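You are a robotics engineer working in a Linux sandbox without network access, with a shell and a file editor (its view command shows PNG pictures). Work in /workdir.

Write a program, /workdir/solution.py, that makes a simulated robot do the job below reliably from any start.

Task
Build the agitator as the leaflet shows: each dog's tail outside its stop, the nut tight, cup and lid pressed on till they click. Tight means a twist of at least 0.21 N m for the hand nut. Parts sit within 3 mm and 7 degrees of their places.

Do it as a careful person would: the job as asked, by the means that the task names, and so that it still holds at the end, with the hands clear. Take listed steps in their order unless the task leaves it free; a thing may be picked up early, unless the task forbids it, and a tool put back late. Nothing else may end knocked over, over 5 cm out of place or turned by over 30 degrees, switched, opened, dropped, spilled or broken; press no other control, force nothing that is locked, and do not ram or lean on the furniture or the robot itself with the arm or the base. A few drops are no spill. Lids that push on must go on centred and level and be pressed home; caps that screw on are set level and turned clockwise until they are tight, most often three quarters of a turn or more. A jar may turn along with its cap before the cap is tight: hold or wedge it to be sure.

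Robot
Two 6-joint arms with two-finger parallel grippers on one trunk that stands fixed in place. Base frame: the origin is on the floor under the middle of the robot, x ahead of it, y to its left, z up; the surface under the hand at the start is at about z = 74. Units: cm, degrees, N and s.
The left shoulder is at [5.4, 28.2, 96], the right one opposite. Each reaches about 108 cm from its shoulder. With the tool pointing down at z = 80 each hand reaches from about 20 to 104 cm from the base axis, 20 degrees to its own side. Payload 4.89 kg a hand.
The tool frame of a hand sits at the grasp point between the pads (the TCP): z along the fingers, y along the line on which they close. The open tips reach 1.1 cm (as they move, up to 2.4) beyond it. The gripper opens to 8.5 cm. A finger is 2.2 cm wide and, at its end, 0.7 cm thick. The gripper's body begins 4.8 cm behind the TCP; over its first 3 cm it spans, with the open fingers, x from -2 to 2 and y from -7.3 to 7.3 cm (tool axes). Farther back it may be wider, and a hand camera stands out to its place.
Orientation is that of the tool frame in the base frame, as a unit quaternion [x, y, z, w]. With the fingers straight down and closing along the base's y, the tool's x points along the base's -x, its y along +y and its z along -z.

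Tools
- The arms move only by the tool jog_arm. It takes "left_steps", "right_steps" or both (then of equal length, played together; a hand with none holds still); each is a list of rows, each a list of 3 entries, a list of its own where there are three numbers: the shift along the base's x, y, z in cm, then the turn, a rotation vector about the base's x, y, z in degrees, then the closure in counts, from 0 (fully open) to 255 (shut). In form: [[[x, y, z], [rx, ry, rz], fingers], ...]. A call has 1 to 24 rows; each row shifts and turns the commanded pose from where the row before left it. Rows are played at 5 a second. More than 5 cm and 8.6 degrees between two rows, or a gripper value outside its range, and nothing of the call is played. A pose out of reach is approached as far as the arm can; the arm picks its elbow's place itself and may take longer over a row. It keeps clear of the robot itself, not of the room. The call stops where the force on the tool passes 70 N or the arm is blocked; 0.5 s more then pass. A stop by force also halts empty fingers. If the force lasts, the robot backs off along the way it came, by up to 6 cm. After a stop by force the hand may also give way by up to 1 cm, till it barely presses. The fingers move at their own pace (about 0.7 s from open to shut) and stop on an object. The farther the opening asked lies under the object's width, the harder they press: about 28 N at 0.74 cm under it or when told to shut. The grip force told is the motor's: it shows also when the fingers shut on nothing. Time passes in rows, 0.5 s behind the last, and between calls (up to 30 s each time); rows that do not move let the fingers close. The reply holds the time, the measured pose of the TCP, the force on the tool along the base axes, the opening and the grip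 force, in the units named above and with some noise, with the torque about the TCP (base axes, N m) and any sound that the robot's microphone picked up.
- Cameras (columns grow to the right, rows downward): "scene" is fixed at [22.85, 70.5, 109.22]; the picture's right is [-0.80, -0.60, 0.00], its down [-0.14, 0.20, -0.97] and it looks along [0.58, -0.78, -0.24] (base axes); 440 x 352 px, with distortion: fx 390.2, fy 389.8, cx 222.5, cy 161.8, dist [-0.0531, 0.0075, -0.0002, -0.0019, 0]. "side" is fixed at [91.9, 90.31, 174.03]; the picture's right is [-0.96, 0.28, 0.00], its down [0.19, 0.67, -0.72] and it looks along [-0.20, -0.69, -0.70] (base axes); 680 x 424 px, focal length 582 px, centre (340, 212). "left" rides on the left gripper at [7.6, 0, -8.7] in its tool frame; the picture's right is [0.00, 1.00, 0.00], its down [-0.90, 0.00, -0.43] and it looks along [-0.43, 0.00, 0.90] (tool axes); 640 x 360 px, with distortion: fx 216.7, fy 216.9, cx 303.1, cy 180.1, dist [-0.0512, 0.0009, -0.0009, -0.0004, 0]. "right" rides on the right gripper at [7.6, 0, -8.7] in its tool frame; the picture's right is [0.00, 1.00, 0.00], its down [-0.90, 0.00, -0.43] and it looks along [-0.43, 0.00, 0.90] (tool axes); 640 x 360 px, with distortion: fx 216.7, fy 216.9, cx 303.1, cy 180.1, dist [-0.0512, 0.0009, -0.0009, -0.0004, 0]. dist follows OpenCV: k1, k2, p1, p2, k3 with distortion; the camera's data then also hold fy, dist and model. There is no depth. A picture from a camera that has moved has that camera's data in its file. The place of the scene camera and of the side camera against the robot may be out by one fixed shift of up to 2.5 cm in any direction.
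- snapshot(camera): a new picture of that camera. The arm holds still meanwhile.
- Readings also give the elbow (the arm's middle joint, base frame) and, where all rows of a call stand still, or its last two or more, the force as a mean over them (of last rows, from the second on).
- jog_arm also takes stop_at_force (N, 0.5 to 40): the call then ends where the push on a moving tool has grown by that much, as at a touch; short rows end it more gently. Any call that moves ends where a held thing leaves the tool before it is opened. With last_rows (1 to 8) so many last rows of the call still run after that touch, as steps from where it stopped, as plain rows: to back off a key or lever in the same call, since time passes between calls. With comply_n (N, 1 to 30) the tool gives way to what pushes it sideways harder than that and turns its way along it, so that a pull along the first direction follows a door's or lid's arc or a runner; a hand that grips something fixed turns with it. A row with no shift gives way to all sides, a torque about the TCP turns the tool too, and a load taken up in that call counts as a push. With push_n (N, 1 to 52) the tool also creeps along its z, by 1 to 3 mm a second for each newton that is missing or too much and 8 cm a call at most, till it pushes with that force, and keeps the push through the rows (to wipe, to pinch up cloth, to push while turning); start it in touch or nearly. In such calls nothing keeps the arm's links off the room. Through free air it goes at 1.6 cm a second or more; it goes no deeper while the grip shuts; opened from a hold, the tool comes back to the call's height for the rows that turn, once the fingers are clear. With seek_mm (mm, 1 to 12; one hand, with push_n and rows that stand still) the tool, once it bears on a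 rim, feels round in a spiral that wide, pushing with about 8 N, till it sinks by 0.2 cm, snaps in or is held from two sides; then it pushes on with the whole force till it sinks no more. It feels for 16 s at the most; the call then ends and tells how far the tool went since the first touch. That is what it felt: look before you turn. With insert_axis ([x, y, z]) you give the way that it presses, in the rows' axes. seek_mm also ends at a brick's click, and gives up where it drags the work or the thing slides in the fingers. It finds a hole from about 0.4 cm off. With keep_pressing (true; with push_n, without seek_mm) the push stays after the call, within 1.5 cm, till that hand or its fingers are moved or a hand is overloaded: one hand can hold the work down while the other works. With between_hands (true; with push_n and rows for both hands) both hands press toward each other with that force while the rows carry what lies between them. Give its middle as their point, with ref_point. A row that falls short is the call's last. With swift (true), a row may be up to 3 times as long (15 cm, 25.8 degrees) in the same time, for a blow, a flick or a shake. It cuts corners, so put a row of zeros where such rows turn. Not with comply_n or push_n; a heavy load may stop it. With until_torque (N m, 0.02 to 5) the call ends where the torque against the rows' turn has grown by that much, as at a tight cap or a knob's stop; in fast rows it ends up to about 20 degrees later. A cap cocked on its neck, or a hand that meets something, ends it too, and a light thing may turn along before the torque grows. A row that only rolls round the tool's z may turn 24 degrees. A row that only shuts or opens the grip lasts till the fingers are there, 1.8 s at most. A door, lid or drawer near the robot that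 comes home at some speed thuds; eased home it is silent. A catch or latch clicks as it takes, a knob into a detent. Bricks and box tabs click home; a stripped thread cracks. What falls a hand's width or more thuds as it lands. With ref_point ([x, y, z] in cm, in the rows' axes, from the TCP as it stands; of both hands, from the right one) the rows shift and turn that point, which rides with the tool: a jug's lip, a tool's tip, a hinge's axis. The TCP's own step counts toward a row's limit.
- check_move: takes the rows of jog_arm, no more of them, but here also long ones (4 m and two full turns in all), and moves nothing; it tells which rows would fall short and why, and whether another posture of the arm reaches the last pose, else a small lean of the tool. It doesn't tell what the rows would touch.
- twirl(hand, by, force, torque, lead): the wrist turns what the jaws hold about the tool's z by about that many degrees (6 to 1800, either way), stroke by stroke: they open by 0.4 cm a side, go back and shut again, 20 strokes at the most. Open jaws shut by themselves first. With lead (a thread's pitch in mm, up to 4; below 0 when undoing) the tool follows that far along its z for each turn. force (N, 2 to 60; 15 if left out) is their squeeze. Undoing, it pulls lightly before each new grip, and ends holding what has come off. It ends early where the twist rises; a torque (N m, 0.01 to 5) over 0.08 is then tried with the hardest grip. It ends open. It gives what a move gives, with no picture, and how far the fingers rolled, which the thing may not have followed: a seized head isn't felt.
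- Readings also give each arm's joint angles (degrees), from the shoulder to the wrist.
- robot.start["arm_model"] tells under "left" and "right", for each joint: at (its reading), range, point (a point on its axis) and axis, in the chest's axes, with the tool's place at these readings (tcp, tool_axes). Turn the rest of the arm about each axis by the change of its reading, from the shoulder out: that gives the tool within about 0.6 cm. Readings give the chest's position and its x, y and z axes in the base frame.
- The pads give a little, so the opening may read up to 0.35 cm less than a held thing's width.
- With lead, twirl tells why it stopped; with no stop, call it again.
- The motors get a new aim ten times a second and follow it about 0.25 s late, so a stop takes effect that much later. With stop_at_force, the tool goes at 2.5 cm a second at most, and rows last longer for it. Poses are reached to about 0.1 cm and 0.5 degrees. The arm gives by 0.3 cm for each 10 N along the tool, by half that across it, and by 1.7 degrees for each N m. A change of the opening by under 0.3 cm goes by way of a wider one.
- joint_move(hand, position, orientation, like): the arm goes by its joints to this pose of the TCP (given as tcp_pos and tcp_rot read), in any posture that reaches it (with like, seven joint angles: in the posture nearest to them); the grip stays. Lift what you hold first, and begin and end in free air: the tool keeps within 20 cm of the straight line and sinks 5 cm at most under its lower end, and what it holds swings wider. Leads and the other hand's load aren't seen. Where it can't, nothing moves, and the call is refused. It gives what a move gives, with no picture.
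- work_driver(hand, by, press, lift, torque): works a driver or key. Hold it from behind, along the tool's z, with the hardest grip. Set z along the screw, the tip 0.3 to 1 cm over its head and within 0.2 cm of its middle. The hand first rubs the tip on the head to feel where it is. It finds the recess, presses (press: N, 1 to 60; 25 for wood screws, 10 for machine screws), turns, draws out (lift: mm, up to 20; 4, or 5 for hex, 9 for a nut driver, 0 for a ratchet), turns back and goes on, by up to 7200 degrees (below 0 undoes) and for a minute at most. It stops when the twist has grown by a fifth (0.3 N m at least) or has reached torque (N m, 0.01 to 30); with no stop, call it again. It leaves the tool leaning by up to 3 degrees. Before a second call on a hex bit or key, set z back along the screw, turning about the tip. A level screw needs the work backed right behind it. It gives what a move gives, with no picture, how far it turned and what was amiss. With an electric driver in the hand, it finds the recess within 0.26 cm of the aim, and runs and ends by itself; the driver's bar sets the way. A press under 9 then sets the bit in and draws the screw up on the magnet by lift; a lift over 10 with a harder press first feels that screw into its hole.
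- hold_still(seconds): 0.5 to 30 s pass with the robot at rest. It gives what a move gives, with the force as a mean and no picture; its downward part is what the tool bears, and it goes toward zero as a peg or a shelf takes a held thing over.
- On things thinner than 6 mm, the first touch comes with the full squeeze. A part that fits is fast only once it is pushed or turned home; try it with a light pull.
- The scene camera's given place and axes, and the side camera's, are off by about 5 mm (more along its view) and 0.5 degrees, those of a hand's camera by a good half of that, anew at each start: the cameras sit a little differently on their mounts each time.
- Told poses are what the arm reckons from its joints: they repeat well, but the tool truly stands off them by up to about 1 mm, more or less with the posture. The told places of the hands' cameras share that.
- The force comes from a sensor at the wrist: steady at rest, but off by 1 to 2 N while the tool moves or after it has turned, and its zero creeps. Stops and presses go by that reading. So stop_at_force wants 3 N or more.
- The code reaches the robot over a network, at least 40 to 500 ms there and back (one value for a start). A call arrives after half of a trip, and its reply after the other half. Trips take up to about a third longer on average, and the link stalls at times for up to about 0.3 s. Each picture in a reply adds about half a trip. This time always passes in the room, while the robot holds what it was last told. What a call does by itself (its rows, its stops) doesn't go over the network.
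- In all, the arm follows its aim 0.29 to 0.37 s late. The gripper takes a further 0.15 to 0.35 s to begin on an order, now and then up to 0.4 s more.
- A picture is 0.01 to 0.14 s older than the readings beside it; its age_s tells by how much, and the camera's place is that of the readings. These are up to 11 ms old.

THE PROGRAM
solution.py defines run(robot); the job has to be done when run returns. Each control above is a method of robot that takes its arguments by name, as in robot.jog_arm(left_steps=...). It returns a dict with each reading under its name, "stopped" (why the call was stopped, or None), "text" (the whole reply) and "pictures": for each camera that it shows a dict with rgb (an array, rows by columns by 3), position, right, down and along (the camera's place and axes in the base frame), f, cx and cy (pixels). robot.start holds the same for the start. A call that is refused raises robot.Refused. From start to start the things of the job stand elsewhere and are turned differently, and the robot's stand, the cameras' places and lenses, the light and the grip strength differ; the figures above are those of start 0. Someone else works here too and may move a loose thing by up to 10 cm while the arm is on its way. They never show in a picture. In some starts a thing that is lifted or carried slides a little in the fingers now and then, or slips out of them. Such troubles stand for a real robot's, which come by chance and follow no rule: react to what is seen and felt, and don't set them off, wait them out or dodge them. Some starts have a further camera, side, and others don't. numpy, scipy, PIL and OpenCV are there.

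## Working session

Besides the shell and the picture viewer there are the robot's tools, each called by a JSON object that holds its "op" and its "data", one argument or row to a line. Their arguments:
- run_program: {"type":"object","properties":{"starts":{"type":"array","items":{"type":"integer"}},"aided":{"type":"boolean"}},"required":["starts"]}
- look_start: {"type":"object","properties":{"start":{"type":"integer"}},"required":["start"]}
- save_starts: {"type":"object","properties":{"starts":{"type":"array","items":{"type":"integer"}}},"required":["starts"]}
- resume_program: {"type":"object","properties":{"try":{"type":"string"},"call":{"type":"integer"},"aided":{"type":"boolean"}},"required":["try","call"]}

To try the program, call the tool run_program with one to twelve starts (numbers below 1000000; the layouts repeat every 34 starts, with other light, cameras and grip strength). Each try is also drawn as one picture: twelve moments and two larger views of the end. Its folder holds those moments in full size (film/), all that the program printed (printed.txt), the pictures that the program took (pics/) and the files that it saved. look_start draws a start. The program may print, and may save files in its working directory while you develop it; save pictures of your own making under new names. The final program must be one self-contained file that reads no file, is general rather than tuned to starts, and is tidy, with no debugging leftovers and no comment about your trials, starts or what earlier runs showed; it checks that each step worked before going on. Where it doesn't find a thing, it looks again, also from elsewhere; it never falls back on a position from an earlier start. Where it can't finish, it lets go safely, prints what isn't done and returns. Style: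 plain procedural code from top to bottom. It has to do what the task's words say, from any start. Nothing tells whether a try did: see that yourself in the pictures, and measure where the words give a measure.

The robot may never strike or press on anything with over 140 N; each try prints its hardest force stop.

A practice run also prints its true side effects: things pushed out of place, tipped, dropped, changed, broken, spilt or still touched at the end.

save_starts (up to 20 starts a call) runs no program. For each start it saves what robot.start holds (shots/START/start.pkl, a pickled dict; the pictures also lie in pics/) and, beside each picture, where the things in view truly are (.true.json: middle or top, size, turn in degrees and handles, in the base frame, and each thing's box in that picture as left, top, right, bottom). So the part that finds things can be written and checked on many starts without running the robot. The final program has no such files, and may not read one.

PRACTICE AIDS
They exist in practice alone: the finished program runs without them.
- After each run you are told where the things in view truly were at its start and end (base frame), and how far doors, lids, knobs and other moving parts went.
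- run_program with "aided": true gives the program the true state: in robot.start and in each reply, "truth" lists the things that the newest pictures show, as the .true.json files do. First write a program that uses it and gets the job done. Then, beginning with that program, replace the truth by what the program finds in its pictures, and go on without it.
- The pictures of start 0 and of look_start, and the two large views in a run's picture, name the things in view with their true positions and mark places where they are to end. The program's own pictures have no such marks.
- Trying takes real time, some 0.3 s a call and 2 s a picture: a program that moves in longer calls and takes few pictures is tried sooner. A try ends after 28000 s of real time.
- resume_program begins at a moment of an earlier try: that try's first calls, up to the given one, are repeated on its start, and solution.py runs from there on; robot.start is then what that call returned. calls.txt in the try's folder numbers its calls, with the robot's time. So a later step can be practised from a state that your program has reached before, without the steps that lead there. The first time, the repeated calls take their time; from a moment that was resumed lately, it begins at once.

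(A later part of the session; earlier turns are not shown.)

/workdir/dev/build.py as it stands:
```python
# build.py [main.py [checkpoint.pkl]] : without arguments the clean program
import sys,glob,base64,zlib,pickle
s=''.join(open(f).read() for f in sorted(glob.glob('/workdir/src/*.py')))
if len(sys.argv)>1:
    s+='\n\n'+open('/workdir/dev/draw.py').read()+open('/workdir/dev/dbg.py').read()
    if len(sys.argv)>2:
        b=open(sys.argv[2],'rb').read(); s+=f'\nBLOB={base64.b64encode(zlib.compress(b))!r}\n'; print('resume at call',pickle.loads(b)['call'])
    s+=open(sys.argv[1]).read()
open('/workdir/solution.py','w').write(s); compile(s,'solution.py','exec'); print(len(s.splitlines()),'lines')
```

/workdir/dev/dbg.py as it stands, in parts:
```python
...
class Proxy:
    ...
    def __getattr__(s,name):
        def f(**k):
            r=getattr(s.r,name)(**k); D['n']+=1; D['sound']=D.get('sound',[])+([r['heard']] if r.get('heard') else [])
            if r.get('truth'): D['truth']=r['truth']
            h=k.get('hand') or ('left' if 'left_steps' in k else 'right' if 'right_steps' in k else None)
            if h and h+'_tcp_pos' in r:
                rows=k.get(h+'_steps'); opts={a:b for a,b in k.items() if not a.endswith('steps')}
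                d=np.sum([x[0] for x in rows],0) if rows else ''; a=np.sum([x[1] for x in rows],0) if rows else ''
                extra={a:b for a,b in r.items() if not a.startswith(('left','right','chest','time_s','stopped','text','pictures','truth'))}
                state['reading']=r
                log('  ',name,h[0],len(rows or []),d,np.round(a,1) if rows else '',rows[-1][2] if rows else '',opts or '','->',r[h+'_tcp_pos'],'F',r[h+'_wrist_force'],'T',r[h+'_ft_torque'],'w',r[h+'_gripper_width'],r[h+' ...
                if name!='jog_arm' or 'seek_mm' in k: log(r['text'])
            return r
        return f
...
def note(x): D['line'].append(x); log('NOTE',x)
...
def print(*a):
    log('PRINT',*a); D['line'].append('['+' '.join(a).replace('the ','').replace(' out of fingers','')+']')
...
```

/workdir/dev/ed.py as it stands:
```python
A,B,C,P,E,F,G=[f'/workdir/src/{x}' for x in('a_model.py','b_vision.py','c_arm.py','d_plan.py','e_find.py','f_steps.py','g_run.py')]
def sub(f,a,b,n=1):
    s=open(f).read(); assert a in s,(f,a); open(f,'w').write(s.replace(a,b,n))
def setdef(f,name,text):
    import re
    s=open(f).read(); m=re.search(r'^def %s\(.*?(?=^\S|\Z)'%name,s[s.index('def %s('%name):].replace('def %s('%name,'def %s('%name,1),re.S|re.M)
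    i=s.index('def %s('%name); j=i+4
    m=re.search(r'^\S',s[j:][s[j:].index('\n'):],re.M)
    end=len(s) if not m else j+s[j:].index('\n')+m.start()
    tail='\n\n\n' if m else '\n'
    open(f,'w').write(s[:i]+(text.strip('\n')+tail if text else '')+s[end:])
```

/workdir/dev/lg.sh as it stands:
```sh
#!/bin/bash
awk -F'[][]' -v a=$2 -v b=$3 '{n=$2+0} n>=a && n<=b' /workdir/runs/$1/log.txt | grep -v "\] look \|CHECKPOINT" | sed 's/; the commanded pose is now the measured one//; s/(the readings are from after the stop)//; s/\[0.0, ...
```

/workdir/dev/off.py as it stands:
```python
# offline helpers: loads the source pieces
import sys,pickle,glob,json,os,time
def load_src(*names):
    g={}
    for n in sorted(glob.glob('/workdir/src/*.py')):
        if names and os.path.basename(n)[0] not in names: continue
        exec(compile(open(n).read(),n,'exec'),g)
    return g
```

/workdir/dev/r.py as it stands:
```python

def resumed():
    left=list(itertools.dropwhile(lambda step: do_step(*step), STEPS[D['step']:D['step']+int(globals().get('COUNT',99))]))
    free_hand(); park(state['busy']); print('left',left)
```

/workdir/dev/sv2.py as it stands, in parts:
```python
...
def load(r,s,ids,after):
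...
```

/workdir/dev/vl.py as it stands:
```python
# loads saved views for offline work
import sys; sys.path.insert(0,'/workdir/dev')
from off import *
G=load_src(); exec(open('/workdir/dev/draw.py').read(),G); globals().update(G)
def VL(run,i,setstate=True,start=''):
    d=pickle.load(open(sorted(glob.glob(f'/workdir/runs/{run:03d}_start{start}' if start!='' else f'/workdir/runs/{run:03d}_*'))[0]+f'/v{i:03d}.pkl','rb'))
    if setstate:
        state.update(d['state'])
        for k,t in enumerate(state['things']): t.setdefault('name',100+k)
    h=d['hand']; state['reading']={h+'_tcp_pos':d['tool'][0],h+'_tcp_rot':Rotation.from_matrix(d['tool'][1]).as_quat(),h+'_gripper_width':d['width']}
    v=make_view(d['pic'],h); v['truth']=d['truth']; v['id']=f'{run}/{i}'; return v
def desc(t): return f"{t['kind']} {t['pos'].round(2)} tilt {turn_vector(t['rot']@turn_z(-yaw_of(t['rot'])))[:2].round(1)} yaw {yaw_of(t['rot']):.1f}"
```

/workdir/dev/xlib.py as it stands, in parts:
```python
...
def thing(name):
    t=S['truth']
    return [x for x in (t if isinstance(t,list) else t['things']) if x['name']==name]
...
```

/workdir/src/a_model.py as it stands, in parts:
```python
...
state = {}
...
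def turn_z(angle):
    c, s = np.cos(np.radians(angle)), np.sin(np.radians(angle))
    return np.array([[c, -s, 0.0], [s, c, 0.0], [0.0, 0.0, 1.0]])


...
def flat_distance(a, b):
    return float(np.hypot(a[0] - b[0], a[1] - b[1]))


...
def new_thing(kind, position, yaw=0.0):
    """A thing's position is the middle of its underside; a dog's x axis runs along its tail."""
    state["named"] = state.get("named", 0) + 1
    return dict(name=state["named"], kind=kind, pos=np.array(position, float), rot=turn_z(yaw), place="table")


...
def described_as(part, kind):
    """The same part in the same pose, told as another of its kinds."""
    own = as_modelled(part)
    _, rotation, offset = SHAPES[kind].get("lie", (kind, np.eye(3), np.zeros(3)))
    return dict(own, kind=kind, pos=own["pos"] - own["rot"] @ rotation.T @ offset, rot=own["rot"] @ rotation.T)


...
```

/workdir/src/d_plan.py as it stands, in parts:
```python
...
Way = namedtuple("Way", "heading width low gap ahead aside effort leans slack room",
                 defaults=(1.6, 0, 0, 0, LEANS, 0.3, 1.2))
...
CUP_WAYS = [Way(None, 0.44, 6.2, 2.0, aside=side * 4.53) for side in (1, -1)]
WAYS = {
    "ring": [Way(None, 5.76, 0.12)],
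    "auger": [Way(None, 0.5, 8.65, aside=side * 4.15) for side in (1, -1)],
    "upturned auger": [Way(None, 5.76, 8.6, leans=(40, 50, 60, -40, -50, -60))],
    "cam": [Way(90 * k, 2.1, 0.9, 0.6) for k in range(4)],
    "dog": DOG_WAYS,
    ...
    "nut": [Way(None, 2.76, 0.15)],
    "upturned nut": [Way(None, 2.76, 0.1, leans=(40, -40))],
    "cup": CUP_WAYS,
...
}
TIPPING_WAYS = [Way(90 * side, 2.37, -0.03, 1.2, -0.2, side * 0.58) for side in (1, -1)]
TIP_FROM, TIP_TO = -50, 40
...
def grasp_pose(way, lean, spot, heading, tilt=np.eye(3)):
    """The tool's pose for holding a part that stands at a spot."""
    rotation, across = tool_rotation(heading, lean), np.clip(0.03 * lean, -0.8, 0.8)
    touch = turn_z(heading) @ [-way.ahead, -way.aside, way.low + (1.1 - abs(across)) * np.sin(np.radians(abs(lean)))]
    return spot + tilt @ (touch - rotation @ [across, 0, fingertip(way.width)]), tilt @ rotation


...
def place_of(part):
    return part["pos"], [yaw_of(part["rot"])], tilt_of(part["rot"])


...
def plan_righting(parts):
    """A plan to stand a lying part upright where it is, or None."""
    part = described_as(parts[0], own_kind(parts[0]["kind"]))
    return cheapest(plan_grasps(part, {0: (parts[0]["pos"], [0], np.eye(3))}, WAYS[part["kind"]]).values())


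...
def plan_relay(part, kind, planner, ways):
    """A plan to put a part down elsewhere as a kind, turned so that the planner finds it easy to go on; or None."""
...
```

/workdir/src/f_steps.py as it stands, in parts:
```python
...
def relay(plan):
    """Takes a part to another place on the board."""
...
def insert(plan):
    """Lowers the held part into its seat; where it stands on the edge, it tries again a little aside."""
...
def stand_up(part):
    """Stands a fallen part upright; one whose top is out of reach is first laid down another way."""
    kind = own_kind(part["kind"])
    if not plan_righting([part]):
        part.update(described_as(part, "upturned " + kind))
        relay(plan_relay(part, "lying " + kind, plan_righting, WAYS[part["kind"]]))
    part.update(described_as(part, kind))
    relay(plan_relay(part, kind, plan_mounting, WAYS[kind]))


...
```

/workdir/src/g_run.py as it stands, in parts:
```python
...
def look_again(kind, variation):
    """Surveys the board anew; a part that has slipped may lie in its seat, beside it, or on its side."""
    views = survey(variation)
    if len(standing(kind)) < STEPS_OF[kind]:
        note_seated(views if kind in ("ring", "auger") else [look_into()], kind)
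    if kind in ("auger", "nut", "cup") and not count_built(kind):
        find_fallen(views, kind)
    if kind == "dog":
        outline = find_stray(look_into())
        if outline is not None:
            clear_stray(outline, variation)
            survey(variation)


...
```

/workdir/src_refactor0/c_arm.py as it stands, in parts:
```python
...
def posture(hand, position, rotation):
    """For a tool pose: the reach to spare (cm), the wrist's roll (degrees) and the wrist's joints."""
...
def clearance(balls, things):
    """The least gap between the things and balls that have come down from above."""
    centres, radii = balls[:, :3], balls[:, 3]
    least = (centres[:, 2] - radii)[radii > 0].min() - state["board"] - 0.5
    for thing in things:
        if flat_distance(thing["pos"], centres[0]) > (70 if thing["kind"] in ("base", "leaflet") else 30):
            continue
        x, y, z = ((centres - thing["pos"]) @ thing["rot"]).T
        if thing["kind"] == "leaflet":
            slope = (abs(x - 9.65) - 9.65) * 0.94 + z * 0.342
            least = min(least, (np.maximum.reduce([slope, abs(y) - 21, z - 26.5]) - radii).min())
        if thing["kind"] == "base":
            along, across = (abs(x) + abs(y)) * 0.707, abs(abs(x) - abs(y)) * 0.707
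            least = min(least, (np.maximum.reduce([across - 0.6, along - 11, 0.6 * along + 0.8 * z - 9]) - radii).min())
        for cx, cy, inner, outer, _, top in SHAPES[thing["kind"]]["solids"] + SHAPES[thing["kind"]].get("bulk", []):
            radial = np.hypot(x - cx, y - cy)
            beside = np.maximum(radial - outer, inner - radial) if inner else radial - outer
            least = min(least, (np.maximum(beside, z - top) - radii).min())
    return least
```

{"op": "run_program", "data": {
  "starts": [0,2,7,13],
  "aided": true
}}

```text
start 0: the program ran to its end; ended at 758 s after 322 calls; force stops 0; side effects: agit cup was dropped, not set down; agit auger was dropped, not set down; picture: runs/027_start0/film.png
truly, at the start (base frame, cm): agitator base middle [82.8, -3.6, 86.8], turned -92.0 degrees; thrust ring middle [72.4, 15.2, 75.3], turned -92.0 degrees; auger middle [93.0, 27.3, 79.7], turned -91.0 degrees; dog cam middle [71.8, -27.4, 75.7], turned 166.0 degrees; drive dog middle [65.7, -33.7, 75.8], turned 94.0 degrees; drive dog middle [72.5, -41.2, 75.8], turned -54.0 degrees; drive dog middle [69.5, -34.5, 75.8], turned -10.0 degrees; drive dog middle [83.0, -47.0, 75.8], turned 165.0 degrees; retainer disc middle [71.1, 25.0, 76.0], turned 134.0 degrees; hand nut middle [72.1, 36.0, 75.7], turned 169.0 degrees; softener cup middle [86.3, -24.6, 79.1], turned 174.0 degrees; cup lid middle [84.9, -36.8, 76.1], turned 0.0 degrees
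truly, at the end (base frame, cm): agitator base middle [82.8, -3.6, 86.8], turned -92.0 degrees; thrust ring middle [82.9, -3.6, 84.8], turned -105.0 degrees; auger middle [71.2, -16.7, 79.7], turned -176.0 degrees; dog cam middle [71.8, -27.4, 75.7], turned 166.0 degrees; drive dog middle [65.7, -33.7, 75.8], turned 94.0 degrees; drive dog middle [72.5, -41.2, 75.8], turned -54.0 degrees; drive dog middle [69.5, -34.5, 75.8], turned -10.0 degrees; drive dog middle [83.0, -47.0, 75.8], turned 165.0 degrees; retainer disc middle [71.1, 25.0, 76.0], turned 134.0 degrees; hand nut middle [79.2, 10.3, 75.7], turned 170.0 degrees; softener cup middle [84.9, -25.2, 79.1], turned 175.0 degrees; cup lid middle [84.9, -36.8, 76.1], turned 0.0 degrees; leaflet middle [107.3, -26.8, 88.2], turned -92.0 degrees; agitator kit board middle [90.8, -3.8, 74.9], turned -92.0 degrees
| 0:ring S0@4 t-0.09 r40/24 x1 -0.54 m0.50 [The agitator is built.] | 57:drop auger l25/8 S2@68 F:auger0.74 true r19t0 | 93:drop auger l25/8 S3@106 ODD{('auger',(89.5,24.2,79.4)):91} F:lying auger0.55 true r29t91 l30/20R STOOD S4@148 F:auger0.66 true r18t0 | 173:drop cup r15/5 S2@185 F:cup0.66 true r21t0 | 211:drop cup r15/5 S3@222 F:cup0.68 true r22t0 | 248:drop nut l20/6 S2@260 F:nut0.70 true r14t0 | 285:drop nut l20/8 S3@297 F:nut0.68 true r14t0

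start 2: the program ran to its end; ended at 1128 s after 464 calls; force stops 0; side effects: agit cup was dropped, not set down; agit auger was dropped, not set down; picture: runs/027_start2/film.png
truly, at the start (base frame, cm): agitator base middle [78.7, -6.3, 86.8], turned -91.0 degrees; thrust ring middle [79.9, 36.0, 75.3], turned 143.0 degrees; auger middle [78.6, 16.9, 79.7], turned 37.0 degrees; dog cam middle [69.6, -29.5, 75.7], turned 37.0 degrees; drive dog middle [59.7, -37.3, 75.8], turned -21.0 degrees; drive dog middle [61.1, -31.4, 75.8], turned 44.0 degrees; drive dog middle [68.1, -37.5, 75.8], turned 136.0 degrees; drive dog middle [89.5, -24.0, 75.8], turned 157.0 degrees; retainer disc middle [64.6, 23.5, 76.0], turned -76.0 degrees; hand nut middle [80.8, 27.1, 75.7], turned -25.0 degrees; softener cup middle [66.4, -47.5, 79.1], turned 75.0 degrees; cup lid middle [82.6, -43.8, 76.1], turned 11.0 degrees
truly, at the end (base frame, cm): agitator base middle [78.7, -6.3, 86.8], turned -91.0 degrees; thrust ring middle [78.7, -6.3, 84.8], turned 116.0 degrees; auger middle [73.4, 30.7, 79.7], turned -75.0 degrees; dog cam middle [68.8, -31.1, 75.7], turned 31.0 degrees; drive dog middle [59.7, -37.3, 75.8], turned -21.0 degrees; drive dog middle [61.1, -31.4, 75.8], turned 44.0 degrees; drive dog middle [68.1, -37.5, 75.8], turned 136.0 degrees; drive dog middle [89.5, -24.0, 75.8], turned 157.0 degrees; retainer disc middle [64.6, 23.5, 76.0], turned -76.0 degrees; hand nut middle [65.9, -18.3, 76.2], turned 5.0 degrees; softener cup middle [73.8, -27.4, 79.4], turned 56.0 degrees; cup lid middle [82.6, -43.8, 76.1], turned 11.0 degrees; agitator kit board middle [86.7, -6.5, 74.9], turned -91.0 degrees; leaflet middle [103.2, -29.4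, 88.2], turned -91.0 degrees
| 0:ring S0@4 t-0.04 l40/24 x1 -0.46 m0.46 [The agitator is built.] | 62:drop auger l20/6 S2@73 ODD{('auger',(77.4,23.3,79.4)):90} F:lying auger0.57 true r30t90 l30/21R STOOD S3@114 F:auger0.66 true r37t0 | 139:drop cup r0/1 S2@150 ODD{('cup',(73.6,-26.5,79.4)):3} F:cup0.54 true r21t3 | 176:drop cup r0/1 S3@187 ODD{('cup',(73.8,-27.4,79.4)):3} F:cup0.52 true r22t3 | 213:drop nut l15/12 S2@227 ODD{('cup',(73.8,-27.4,79.4)):3} F:nut0.74 true r14t0 | 252:drop nut l15/7 S3@264 ODD{('nut',(84.6,6.9,75.7)):180,('cup',(73.8,-27.4,79.4)):3} F:upturned nut0.70 true r14t180 l40/55R l40/26R [fingers met something over nut] S4@311 ODD{('nut',(66.0,9.4,76.2)):90,('cup',(73.8,-27.4,79.4)):3} F:lying nut0.57 true r20t90 l40/29R STOOD S5@351 ODD{('nut',(63.6,-18.6,75.7)):180,('cup',(73.8,-27.4,79.4)):3} F:upturned nut0.55 true r20t180 r40/52R r40/26R [nut is not where it was] S6@394 ODD{('nut',(65.9,-18.3,76.2)):90,('cup',(73.8,-27.4,79.4)):3} F:lying nut0.55 true r18t90 r40/55R [fingers met something over nut] S7@430 ODD{('nut',(65.9,-18.3,76.2)):90,('cup',(73.8,-27.4,79.4)):3} F:lying nut0.53 true r18t90 r40/51R [fingers met something over nut]

start 7: the program ran to its end; ended at 703 s after 287 calls; force stops 0; side effects: none; picture: runs/027_start7/film.png
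truly, at the start (base frame, cm): agitator base middle [83.8, -1.8, 86.8], turned -90.0 degrees; thrust ring middle [82.5, 36.1, 75.3], turned 147.0 degrees; auger middle [85.8, 23.8, 79.7], turned 93.0 degrees; dog cam middle [72.4, -42.3, 75.7], turned -73.0 degrees; drive dog middle [72.2, -21.7, 75.8], turned 140.0 degrees; drive dog middle [66.0, -20.0, 75.8], turned 9.0 degrees; drive dog middle [83.6, -45.3, 75.8], turned 117.0 degrees; drive dog middle [74.9, -30.8, 75.8], turned -68.0 degrees; retainer disc middle [70.0, 35.6, 76.0], turned -33.0 degrees; hand nut middle [75.7, 24.1, 75.7], turned -176.0 degrees; softener cup middle [89.8, -22.3, 79.1], turned -90.0 degrees; cup lid middle [89.2, -35.3, 76.1], turned -90.0 degrees
truly, at the end (base frame, cm): agitator base middle [83.7, -1.8, 86.8], turned -90.0 degrees; thrust ring middle [83.8, -1.8, 84.8], turned 167.0 degrees; auger middle [72.6, 14.0, 79.7], turned -15.0 degrees; dog cam middle [72.4, -42.3, 75.7], turned -73.0 degrees; drive dog middle [72.2, -21.7, 75.8], turned 140.0 degrees; drive dog middle [66.0, -20.0, 75.8], turned 9.0 degrees; drive dog middle [83.6, -45.3, 75.8], turned 117.0 degrees; drive dog middle [74.9, -30.8, 75.8], turned -68.0 degrees; retainer disc middle [70.0, 35.6, 76.0], turned -33.0 degrees; hand nut middle [69.1, -30.8, 75.7], turned -139.0 degrees; softener cup middle [88.4, -23.0, 79.1], turned -81.0 degrees; cup lid middle [89.2, -35.3, 76.1], turned -90.0 degrees; agitator kit board middle [91.8, -1.8, 74.9], turned -90.0 degrees; leaflet middle [108.8, -24.3, 88.2], turned -90.0 degrees
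| 0:ring S0@4 t-0.07 l40/25 x1 -0.46 m0.49 [The agitator is built.] | 56:drop auger l25/8 S2@67 ODD{('auger',(83.8,26.0,79.3)):82} F:low lying auger0.59 true r28t82 l25/15R STOOD S3@107 F:auger0.76 true r19t0 | 132:drop cup r15/6 S2@143 F:cup0.69 true r23t0 | 169:drop cup r15/6 S3@180 F:cup0.69 true r22t0 | 206:drop nut l20/8 S2@218 ODD{('nut',(84.0,13.4,75.7)):180} F:upturned nut0.71 true r15t180 l40/57R r40/31R [nut is not where it was] S3@261 ODD{('nut',(69.1,-30.8,75.7)):180} F:nut0.58 true r33t180

start 13: the program ran to its end; ended at 802 s after 304 calls; force stops 0; side effects: agit cup was dropped, not set down; agit auger was dropped, not set down; picture: runs/027_start13/film.png
truly, at the start (base frame, cm): agitator base middle [81.4, 2.2, 86.8], turned -91.0 degrees; thrust ring middle [70.0, 35.9, 75.3], turned 134.0 degrees; auger middle [92.2, 26.1, 79.7], turned -25.0 degrees; dog cam middle [68.1, -28.9, 75.7], turned -172.0 degrees; drive dog middle [89.5, -27.8, 75.8], turned -29.0 degrees; drive dog middle [63.6, -5.9, 75.8], turned -143.0 degrees; drive dog middle [62.2, -20.1, 75.8], turned 28.0 degrees; drive dog middle [80.0, -30.7, 75.8], turned 126.0 degrees; retainer disc middle [90.1, 37.8, 76.0], turned -12.0 degrees; hand nut middle [79.0, 25.1, 75.7], turned -135.0 degrees; softener cup middle [80.0, -21.9, 79.1], turned 105.0 degrees; cup lid middle [85.9, -40.6, 76.1], turned -97.0 degrees; agitator kit board middle [89.4, 2.1, 74.9], turned -91.0 degrees
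truly, at the end (base frame, cm): agitator base middle [81.4, 2.2, 86.8], turned -91.0 degrees; thrust ring middle [81.4, 2.2, 84.8], turned 115.0 degrees; auger middle [69.6, 19.6, 79.7], turned -117.0 degrees; dog cam middle [68.1, -28.9, 75.7], turned -172.0 degrees; drive dog middle [89.5, -27.8, 75.8], turned -29.0 degrees; drive dog middle [63.6, -5.9, 75.8], turned -143.0 degrees; drive dog middle [62.2, -20.1, 75.8], turned 28.0 degrees; drive dog middle [80.0, -30.7, 75.8], turned 126.0 degrees; retainer disc middle [90.1, 37.8, 76.0], turned -12.0 degrees; hand nut middle [79.9, 16.5, 75.7], turned -121.0 degrees; softener cup middle [80.6, -18.3, 79.1], turned 107.0 degrees; cup lid middle [85.9, -40.6, 76.1], turned -97.0 degrees; leaflet middle [106.1, -20.8, 88.2], turned -91.0 degrees; agitator kit board middle [89.4, 2.1, 74.9], turned -91.0 degrees
| 0:ring S0@4 t-0.13 l40/26 [ring: ring is not where it was] S1@40 l40/24 x1 -0.48 m0.50 [The agitator is built.] | 88:drop auger l20/6 S2@99 ODD{('auger',(87.4,28.5,79.4)):90,('auger',(87.2,28.6,79.4)):91,('auger',(87.1,28.6,79.4)):91,('auger',(86.9,28.5,79.4)):91,('auger',(87.0,28.6,79.4)):91,('auger',(86.9,28.6,79.4)):91,('auger',(87.1,28.7,79.4)):91,('auger',(87.3,28.6,79.4)):90} F:lying auger0.50 true r27t91,r27t90 l30/20R STOOD S3@139 F:auger0.74 true r21t0 | 164:drop cup r15/6 S2@175 F:cup0.69 true r20t0 | 201:drop cup r15/6 S3@212 F:cup0.71 true r21t0 | 238:drop nut l10/6 S2@250 F:nut0.73 true r14t0 | 275:drop nut l-10/11 [nut is not where it was] S3@279 F:nut0.69 true r14t0
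```

```bash
cd /workdir; grep -n "NOTE\|PRINT" runs/027_start2/log.txt | tail -n 24 | cut -c1-80 | head -12; dev/lg.sh 027_start2 300 311 230 | grep -v "PLAN\|FOUND"; grep "fit " runs/027_start7/log.txt | tail -n 4 | cut -c1-220; dev/lg.sh 027_start7 251 260 200 | grep -v "PLAN\|FOUND\|fit"
```

```text
546:[336  799.8] NOTE ODD{('nut',(66.0,9.4,76.2)):90,('cup',(73.8,-27.4,79.4)):3
562:[336  799.8] NOTE F:lying nut0.57
563:[336  799.8] NOTE true r20t90
570:[336  799.8] NOTE l40/29R
588:[350  852.5] NOTE STOOD
590:[351  854.0] NOTE S5@351
616:[376  897.9] NOTE ODD{('nut',(63.6,-18.6,75.7)):180,('cup',(73.8,-27.4,79.4)
631:[376  897.9] NOTE F:upturned nut0.55
632:[376  897.9] NOTE true r20t180
639:[376  897.9] NOTE r40/52R
664:[390  950.5] NOTE r40/26R
669:[393  961.2] PRINT the nut is not where it was
[300  735.6]    l 17 [0.0,0.0,-2.5] 0 255 sf4 -> [65.86,11.23,77.69] F [0.7,-0.3,-0.1] T [-0.06,0.04,-0.04] w 2.73 34.9 STOP row 13 (left hand): the force on the tool changed by as much as was asked; the commanded pose now lies on
[301  737.2]    l 2 0 0 156  -> [65.86,11.24,77.73] F [0.0,-0.2,1.1] T [-0.1,0.02,0.0] w 3.33 0.1  
[302  739.1]    l 6 [-0.78,3.83,3.12] 0 156  -> [65.09,15.05,80.8] F [-0.3,-0.5,0.3] T [0.06,-0.03,0.04] w 3.33 0.1  
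[302  739.1] NOTE l40/26R
[303  746.1]    l 24 [-3.53,-6.77,22.7] [17.0,7.3,-129.4] 124  -> [61.62,8.27,103.51] F [-1.3,-0.8,-1.1] T [0.27,-0.16,-0.2] w 4.3 0.0  
[304  749.6]    l 13 [3.16,-5.38,-22.53] [4.3,-7.3,-50.3] 124  -> [64.82,2.89,80.91] F [-0.9,-0.6,-0.4] T [0.21,-0.25,-0.12] w 4.3 0.0  
[305  749.6] fit 108 nut table by [-0.15,-0.07,-0.0] [0.0,-0.0,-0.3] at [65.98,10.12,76.39] [90.0,-0.5] -90.3 agree [0.79,56.0]  err [-0.02,0.72,2.09] -0.3 tilt 90
[306  750.9]    l 1 [0.45,2.85,-2.28] [0.0,-0.4,-0.5] 124  -> [65.25,5.74,78.66] F [-1.3,-0.8,-1.8] T [0.37,-0.34,-0.14] w 4.3 0.0  
[307  750.9] fit 109 nut table by [0.03,0.02,-0.04] [0.0,-0.0,-0.9] at [66.01,10.14,76.35] [90.0,-1.9] -91.2 agree [0.73,56.0]  err [0.01,0.74,2.05] -1.2 tilt 90
[307  750.9] GRIP {'cost': 25.53623160917151,'hand': 'left','way': Way(heading=None,width=2.76,low=0.15,gap=1.6,ahead=0,aside=0,effort=0,leans=(0,5,10,15,20,25,30,35,40,-10,-20,-30,-40),slack=0.3,room=1.2),'lean': 40,'pick': np.fl
[308  752.3]    l 1 [-0.07,0.03,-0.08] [-0.4,-1.0,-0.7] 124  -> [65.19,5.79,78.56] F [-1.2,-0.8,-0.9] T [0.3,-0.29,-0.16] w 4.3 0.0  
[309  754.5]    l 8 [0.47,1.66,-1.33] 0 124 sf6 -> [65.49,6.73,77.88] F [-0.1,-0.2,0.8] T [0.07,-0.03,-0.01] w 4.3 0.1 STOP row 7 (left hand): the force on the tool changed by as much as was asked; the commanded pose now lies on t
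[310  755.5]    l 1 [-0.87,-3.05,2.44] 0 124  -> [64.6,3.61,80.28] F [-0.4,-0.5,0.7] T [-0.03,0.01,-0.02] w 4.3 0.0  
[310  755.5] PRINT the fingers met something over the nut
[311  756.8]    l 2 0 0 110  -> [64.6,3.61,80.29] F [-0.1,0.0,-0.3] T [0.04,0.0,-0.02] w 4.83 0.1  
[311  756.8] NOTE S4@311
[211  524.8] fit 079 nut table by [-0.02, 0.03, 0.06] [0.0, 0.0, 0.0] at [75.73, 24.28, 74.96] [0.0, 0.0] 0.0 agree [0.74, 55.0]  err [0.03, 0.18, 0.06] -4.0 tilt 0
[246  612.8] fit 092 upturned nut table by [0.07, 0.04, 0.0] [0.0, 0.0, 0.0] at [84.02, 13.55, 74.9] [0.0, 0.0] -0.0 agree [0.85, 63.0]  err [0.02, 0.15, 0.0] 41.0 tilt 180
[248  614.2] fit 093 upturned nut table by [0.01, 0.05, 0.04] [0.0, 0.0, 0.0] at [84.03, 13.59, 74.94] [0.0, 0.0] 0.0 agree [0.74, 63.0]  err [0.03, 0.19, 0.04] 41.0 tilt 180
[260  651.5] fit 094 nut table by [0.02, 0.05, 0.0] [0.0, 0.0, 0.0] at [69.14, -26.64, 76.29] [90.0, 0.1] -90.0 agree [0.01, 55.0]  err [0.04, 4.16, 1.39] -41.0 tilt 180
[251  620.1]    l 3 [0.0,0.0,1.0] 0 255  -> [84.06,14.49,78.55] F [-0.6,-0.4,-0.5] T [0.01,-0.06,0.04] w 2.66 30.6  
[252  625.8]    l 24 [-11.79,-21.51,10.66] [28.8,22.4,80.4] 255  -> [72.24,-6.99,89.24] F [0.9,7.7,-2.1] T [-1.17,0.22,0.03] w 2.66 31.0  
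[253  631.0]    l 22 [-3.2,-18.58,-9.99] [-28.0,33.8,101.9] 255  -> [69.17,-25.69,79.76] F [5.0,11.5,-6.1] T [-1.79,0.51,-0.37] w 2.63 31.2  {'the left forearm leant on something,up to 20 N': ''}
[254  634.5]    l 17 [0.0,0.0,-2.5] 0 255 sf4 -> [69.48,-26.21,80.07] F [-0.7,-0.5,0.6] T [0.12,-0.06,0.08] w 2.63 30.6 STOP row 14 (left hand): the arm was blocked (forearm on something outside) {'th
[255  636.0]    l 2 0 0 159  -> [69.44,-26.2,80.16] F [-0.4,-0.6,0.0] T [0.07,-0.05,0.07] w 3.15 0.1  {'the left forearm leant on something,up to 29 N': '','hardest press of base,trunk or arm so far':
[256  638.0]    l 6 [-0.17,3.83,3.21] 0 159  -> [69.18,-22.23,82.55] F [-0.4,-0.1,0.1] T [0.02,-0.05,0.04] w 3.15 0.0  {'the left forearm leant on something,up to 29 N': '','hardest press of base,trun
[256  638.0] NOTE r40/31R
[257  645.4]    l 24 [-16.99,68.92,27.6] [38.2,-20.8,-65.0] 159  -> [52.21,46.62,110.16] F [-1.7,-2.6,3.4] T [0.4,-0.28,-0.18] w 3.15 0.0  {'hardest press of base,trunk or arm so far': '83 N','stops s
[258  646.5]    l 2 [-1.89,7.66,0.75] [2.2,-4.6,-7.2] 159  -> [50.39,54.38,110.92] F [-2.4,-2.5,3.3] T [0.37,-0.35,-0.15] w 3.15 0.1  {'hardest press of base,trunk or arm so far': '83 N','stops so far
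[259  651.5]    r 21 [18.1,21.87,-29.92] [44.9,17.8,-65.7] 124  -> [68.0,-33.97,80.89] F [-1.6,-2.6,1.2] T [0.04,-0.07,-0.21] w 4.4 0.1  {'hardest press of base,trunk or arm so far': '83 N','stops so 
[260  651.5] PRINT the nut is not where it was
```

```bash
cd /workdir; grep -l "leant\|blocked" runs/*/log.txt; grep -h "leant" runs/027_start7/log.txt | head -3 | cut -c1-50,150-600; sed -n 250,258p runs/027_start7/calls.txt | cut -c1-300; cd dev; cat > /tmp/p.py <<'E'
from vl import *
state.update(pickle.load(open('/workdir/runs/027_start7/ck_nut2.pkl','rb'))['state']); state['balls']={}
print(state['arms']['left'])
v=VL(27,93,start=7); p,r=v['tool']; print(p,r[:,2], posture('left',p,r))
print([desc(t) for t in state['things']])
E
PYTHONPATH=. python /tmp/p.py; grep "PLAN" ../runs/027_start7/log.txt | tail -n 2 | head -1 | cut -c1-900
```

```text
runs/018_start32/log.txt
runs/027_start7/log.txt
[253  631.0]    jog_arm l 22 [-3.2, -18.58, -9.99].63 31.2  {'the left forearm leant on something, up to 20 N': ''}
[254  634.5]    jog_arm l 17 [0.0, 0.0, -2.5] [0.00.08] w 2.63 30.6 STOP stopped in row 14 (left hand): the arm was blocked (forearm on something outside); the commanded pose is now the measured one {'the left forearm leant on something, up to 83 N': '', 'hardest press of base, trunk or arm so far': '83 N', 'stops so far': 1}
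[255  636.0]    jog_arm l 2 [0.0, 0.0, 0.0] [0.0,  left forearm leant on something, up to 29 N': '', 'hardest press of base, trunk or arm so far': '83 N', 'stops so far': 1}
250 618.7 s jog_arm
251 620.1 s jog_arm
252 625.8 s jog_arm
253 631.0 s jog_arm
254 634.5 s jog_arm
255 636.0 s jog_arm
256 638.0 s jog_arm
257 645.4 s jog_arm
258 646.5 s jog_arm
[243  581.5] PLAN {'cost': 56.72132918292592, 'hand': 'left', 'way': Way(heading=None, width=2.76, low=0.1, gap=1.6, ahead=0, aside=0, effort=0, leans=(40, -40), slack=0.3, room=1.2), 'lean': 40, 'pick': np.float64(-95.07881294939776), 'put': np.float64(86.94488731150844), 'target': 21, 'place': (array([ 69.11866315, -28.24725155,  76.29131673]), [89.99999999999999], array([[ 1.00000000e+00, -2.83276945e-16,  3.06161700e-16],Traceback (most recent call last):
  File "/tmp/p.py", line 1, in <module>
    from vl import *
  File "/workdir/dev/vl.py", line 4, in <module>
    G=load_src(); exec(open('/workdir/dev/draw.py').read(),G); globals().update(G)
  File "/workdir/dev/off.py", line 7, in load_src
    exec(compile(open(n).read(),n,'exec'),g)
    ~~~~^^^^^^^^^^^^^^^^^^^^^^^^^^^^^^^^^^^^
  File "/workdir/src/a_model.py", line 5, in <module>
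    import cv2
ModuleNotFoundError: No module named 'cv2'
```

```bash
cd /workdir/dev; cat > p1.py <<'E'
from vl import *
state.update(pickle.load(open('/workdir/runs/027_start7/ck_nut2.pkl','rb'))['state']); state['balls']={}
print(state['arms']['left'])
way=WAYS['upturned nut'][0]
rest=dict(new_thing('lying nut',[69.1,-27.5,74.9],-90)); d=described_as(rest,'upturned nut')
for yaw in (-90,90):
    rest['rot']=turn_z(yaw); d=described_as(rest,'upturned nut'); s,_,t=place_of(d); p,r=grasp_pose(way,40,s,86.94,t); print(p.round(1),r[:,2].round(2),posture('left',p,r))
print([desc(t) for t in state['things']])
d=pickle.load(open('/workdir/shots/7/start.pkl','rb')); print(d['arm_model']['left'])
E
python p1.py
```

```text
{'root': array([ 5.99, 42.  , 96.01]), 'span': np.float64(81.70050453800499), 'offset': np.float64(-13.397521999999999), 'knuckle': np.float64(10.006278), 'tool': np.float64(24.198001770001216)}
[ 69.1 -25.6  77.2] [ 0.03 -0.77 -0.64] (np.float64(11.575095011308122), 129.2336089029023, array([[68.22000094, -7.09148413, 92.75153103],
       [60.73925532, -3.02340452, 87.49655504],
       [67.13973457,  8.74636443, 87.49655504]]))
[ 69.1 -29.4  75.4] [0.03 0.77 0.64] (np.float64(-38.1570460619363), -151.9373990256765, array([[ 68.22000094, -47.90851587,  59.82846897],
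       [ 73.2816805 , -53.58425408,  66.33162168],
       [ 83.28059721, -44.6671211 ,  66.33162168]]))
['base [83.79 -1.78 74.82] tilt [0. 0.] yaw -0.4', 'ring [83.79 -1.78 84.42] tilt [0. 0.] yaw -0.3', 'leaflet [ 99.55 -25.05  74.9 ] tilt [0. 0.] yaw -0.1', 'cup [ 88.37 -23.1   74.9 ] tilt [0. 0.] yaw 0.1', 'auger [72.66 13.56 74.9 ] tilt [0. 0.] yaw -0.0', 'lid [ 89.19 -35.33  74.9 ] tilt [0. 0.] yaw -0.0', 'disc [69.98 35.58 74.9 ] tilt [0. 0.] yaw -0.0', 'cam [ 72.39 -42.34  74.9 ] tilt [0. 0.] yaw 16.8', 'rest [73.82 26.84 74.9 ] tilt [0. 0.] yaw -0.0', 'dog [ 84.11 -45.32  74.9 ] tilt [0. 0.] yaw -178.3', 'dog [ 65.9  -20.62  74.9 ] tilt [0. 0.] yaw 77.4', 'dog [ 74.28 -31.02  74.9 ] tilt [0. 0.] yaw -0.0', 'dog [ 72.61 -21.41  74.9 ] tilt [0. 0.] yaw -150.8', 'upturned nut [83.94 13.51 74.9 ] tilt [0. 0.] yaw -0.0']
{'at': [19.51, 10.43, 0.0, 82.7, 93.12, 89.99, 19.52], 'range': [[-170.0, 170.0], [-95.0, 112.0], [0.0, 0.0], [2.0, 164.0], [-66.0, 273.0], [-170.0, 170.0], [-175.0, 175.0]], 'point': [[6.0, 42.0, 0.0], [1.39, 28.99, 0.0], [1.39, 28.99, 0.0], [13.02, 38.77, 41.8], [49.91, 25.7, 39.65], [45.67, 13.73, 39.65], [55.1, 10.39, 29.65]], 'axis': [[0.0, 0.0, -1.0], [0.334, 0.9426, 0.0], [0.0, 0.0, 0.0], [0.334, 0.9426, 0.0], [-0.334, -0.9426, 0.0], [0.9426, -0.334, -0.0002], [0.0002, 0.0, 1.0]], 'slides': [False, False, False, False, False, False, False], 'tcp': [55.09, 10.39, 15.45], 'tool_axes': [[-1.0, -0.0002, 0.0002], [-0.0002, 1.0, 0.0], [-0.0002, 0.0, -1.0]]}
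```

```bash
cd /workdir/dev; cat > /tmp/e5.py <<'E'
import sys; sys.path.insert(0,'/workdir/dev')
from ed import *
sub(P,'''        if flat_distance(thing["pos"], centres[0]) > (70 if thing["kind"] in ("base", "leaflet") else 30):
            continue
''','''        if np.hypot(*(large - thing["pos"])[:, :2].T).min() > (45 if thing["kind"] in ("base", "leaflet") else 22):
            continue
''')
sub(P,'''    centres, radii = balls[:, :3], balls[:, 3]
''','''    centres, radii = balls[:, :3], balls[:, 3]
    large = centres[radii >= 2]
''')
sub(P,'''[Way(None, 2.76, 0.1, leans=(40, -40))],''','''[Way(None, 2.76, 0.1, ahead=lean / 80, leans=[lean]) for lean in (40, -40)],''')
sub(P,'''TIPPING_WAYS = [''','''RIGHTING_WAYS = dict(auger=WAYS["auger"], nut=WAYS["upturned nut"], cup=CUP_WAYS)
TIPPING_WAYS = [''')
sub(P,'''{0: (parts[0]["pos"], [0], np.eye(3))}, WAYS[part["kind"]])''','''{0: (parts[0]["pos"], [0], np.eye(3))}, RIGHTING_WAYS[part["kind"]])''')
sub(F,'''relay(plan_relay(part, kind, plan_mounting, WAYS[kind]))''','''relay(plan_relay(part, kind, plan_mounting, RIGHTING_WAYS[kind]))''')
sub(G,'''kind in ("auger", "nut", "cup") and''','''kind in RIGHTING_WAYS and''')
D='/workdir/dev/dbg.py'
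sub(D,"                state['reading']=r\n","                state['reading']=r\n                for a in extra:\n                    if 'leant' in a: note('LEANT '+a)\n")
E
python /tmp/e5.py; cd ..; python dev/build.py dev/r.py
```

```text
2000 linesTraceback (most recent call last):
  File "/tmp/e5.py", line 3, in <module>
    sub(P,'''        if flat_distance(thing["pos"], centres[0]) > (70 if thing["kind"] in ("base", "leaflet") else 30):
    ~~~^^^^^^^^^^^^^^^^^^^^^^^^^^^^^^^^^^^^^^^^^^^^^^^^^^^^^^^^^^^^^^^^^^^^^^^^^^^^^^^^^^^^^^^^^^^^^^^^^^^^^^^^^^^^^^^^
                continue
                ^^^^^^^^
    ''','''        if np.hypot(*(large - thing["pos"])[:, :2].T).min() > (45 if thing["kind"] in ("base", "leaflet") else 22):
    ^^^^^^^^^^^^^^^^^^^^^^^^^^^^^^^^^^^^^^^^^^^^^^^^^^^^^^^^^^^^^^^^^^^^^^^^^^^^^^^^^^^^^^^^^^^^^^^^^^^^^^^^^^^^^^^^^^^^^^^^^^
                continue
                ^^^^^^^^
    ''')
    ^^^^
  File "/workdir/dev/ed.py", line 3, in sub
    s=open(f).read(); assert a in s,(f,a); open(f,'w').write(s.replace(a,b,n))
                             ^^^^^^
AssertionError: ('/workdir/src/d_plan.py', '        if flat_distance(thing["pos"], centres[0]) > (70 if thing["kind"] in ("base", "leaflet") else 30):\n            continue\n')
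```

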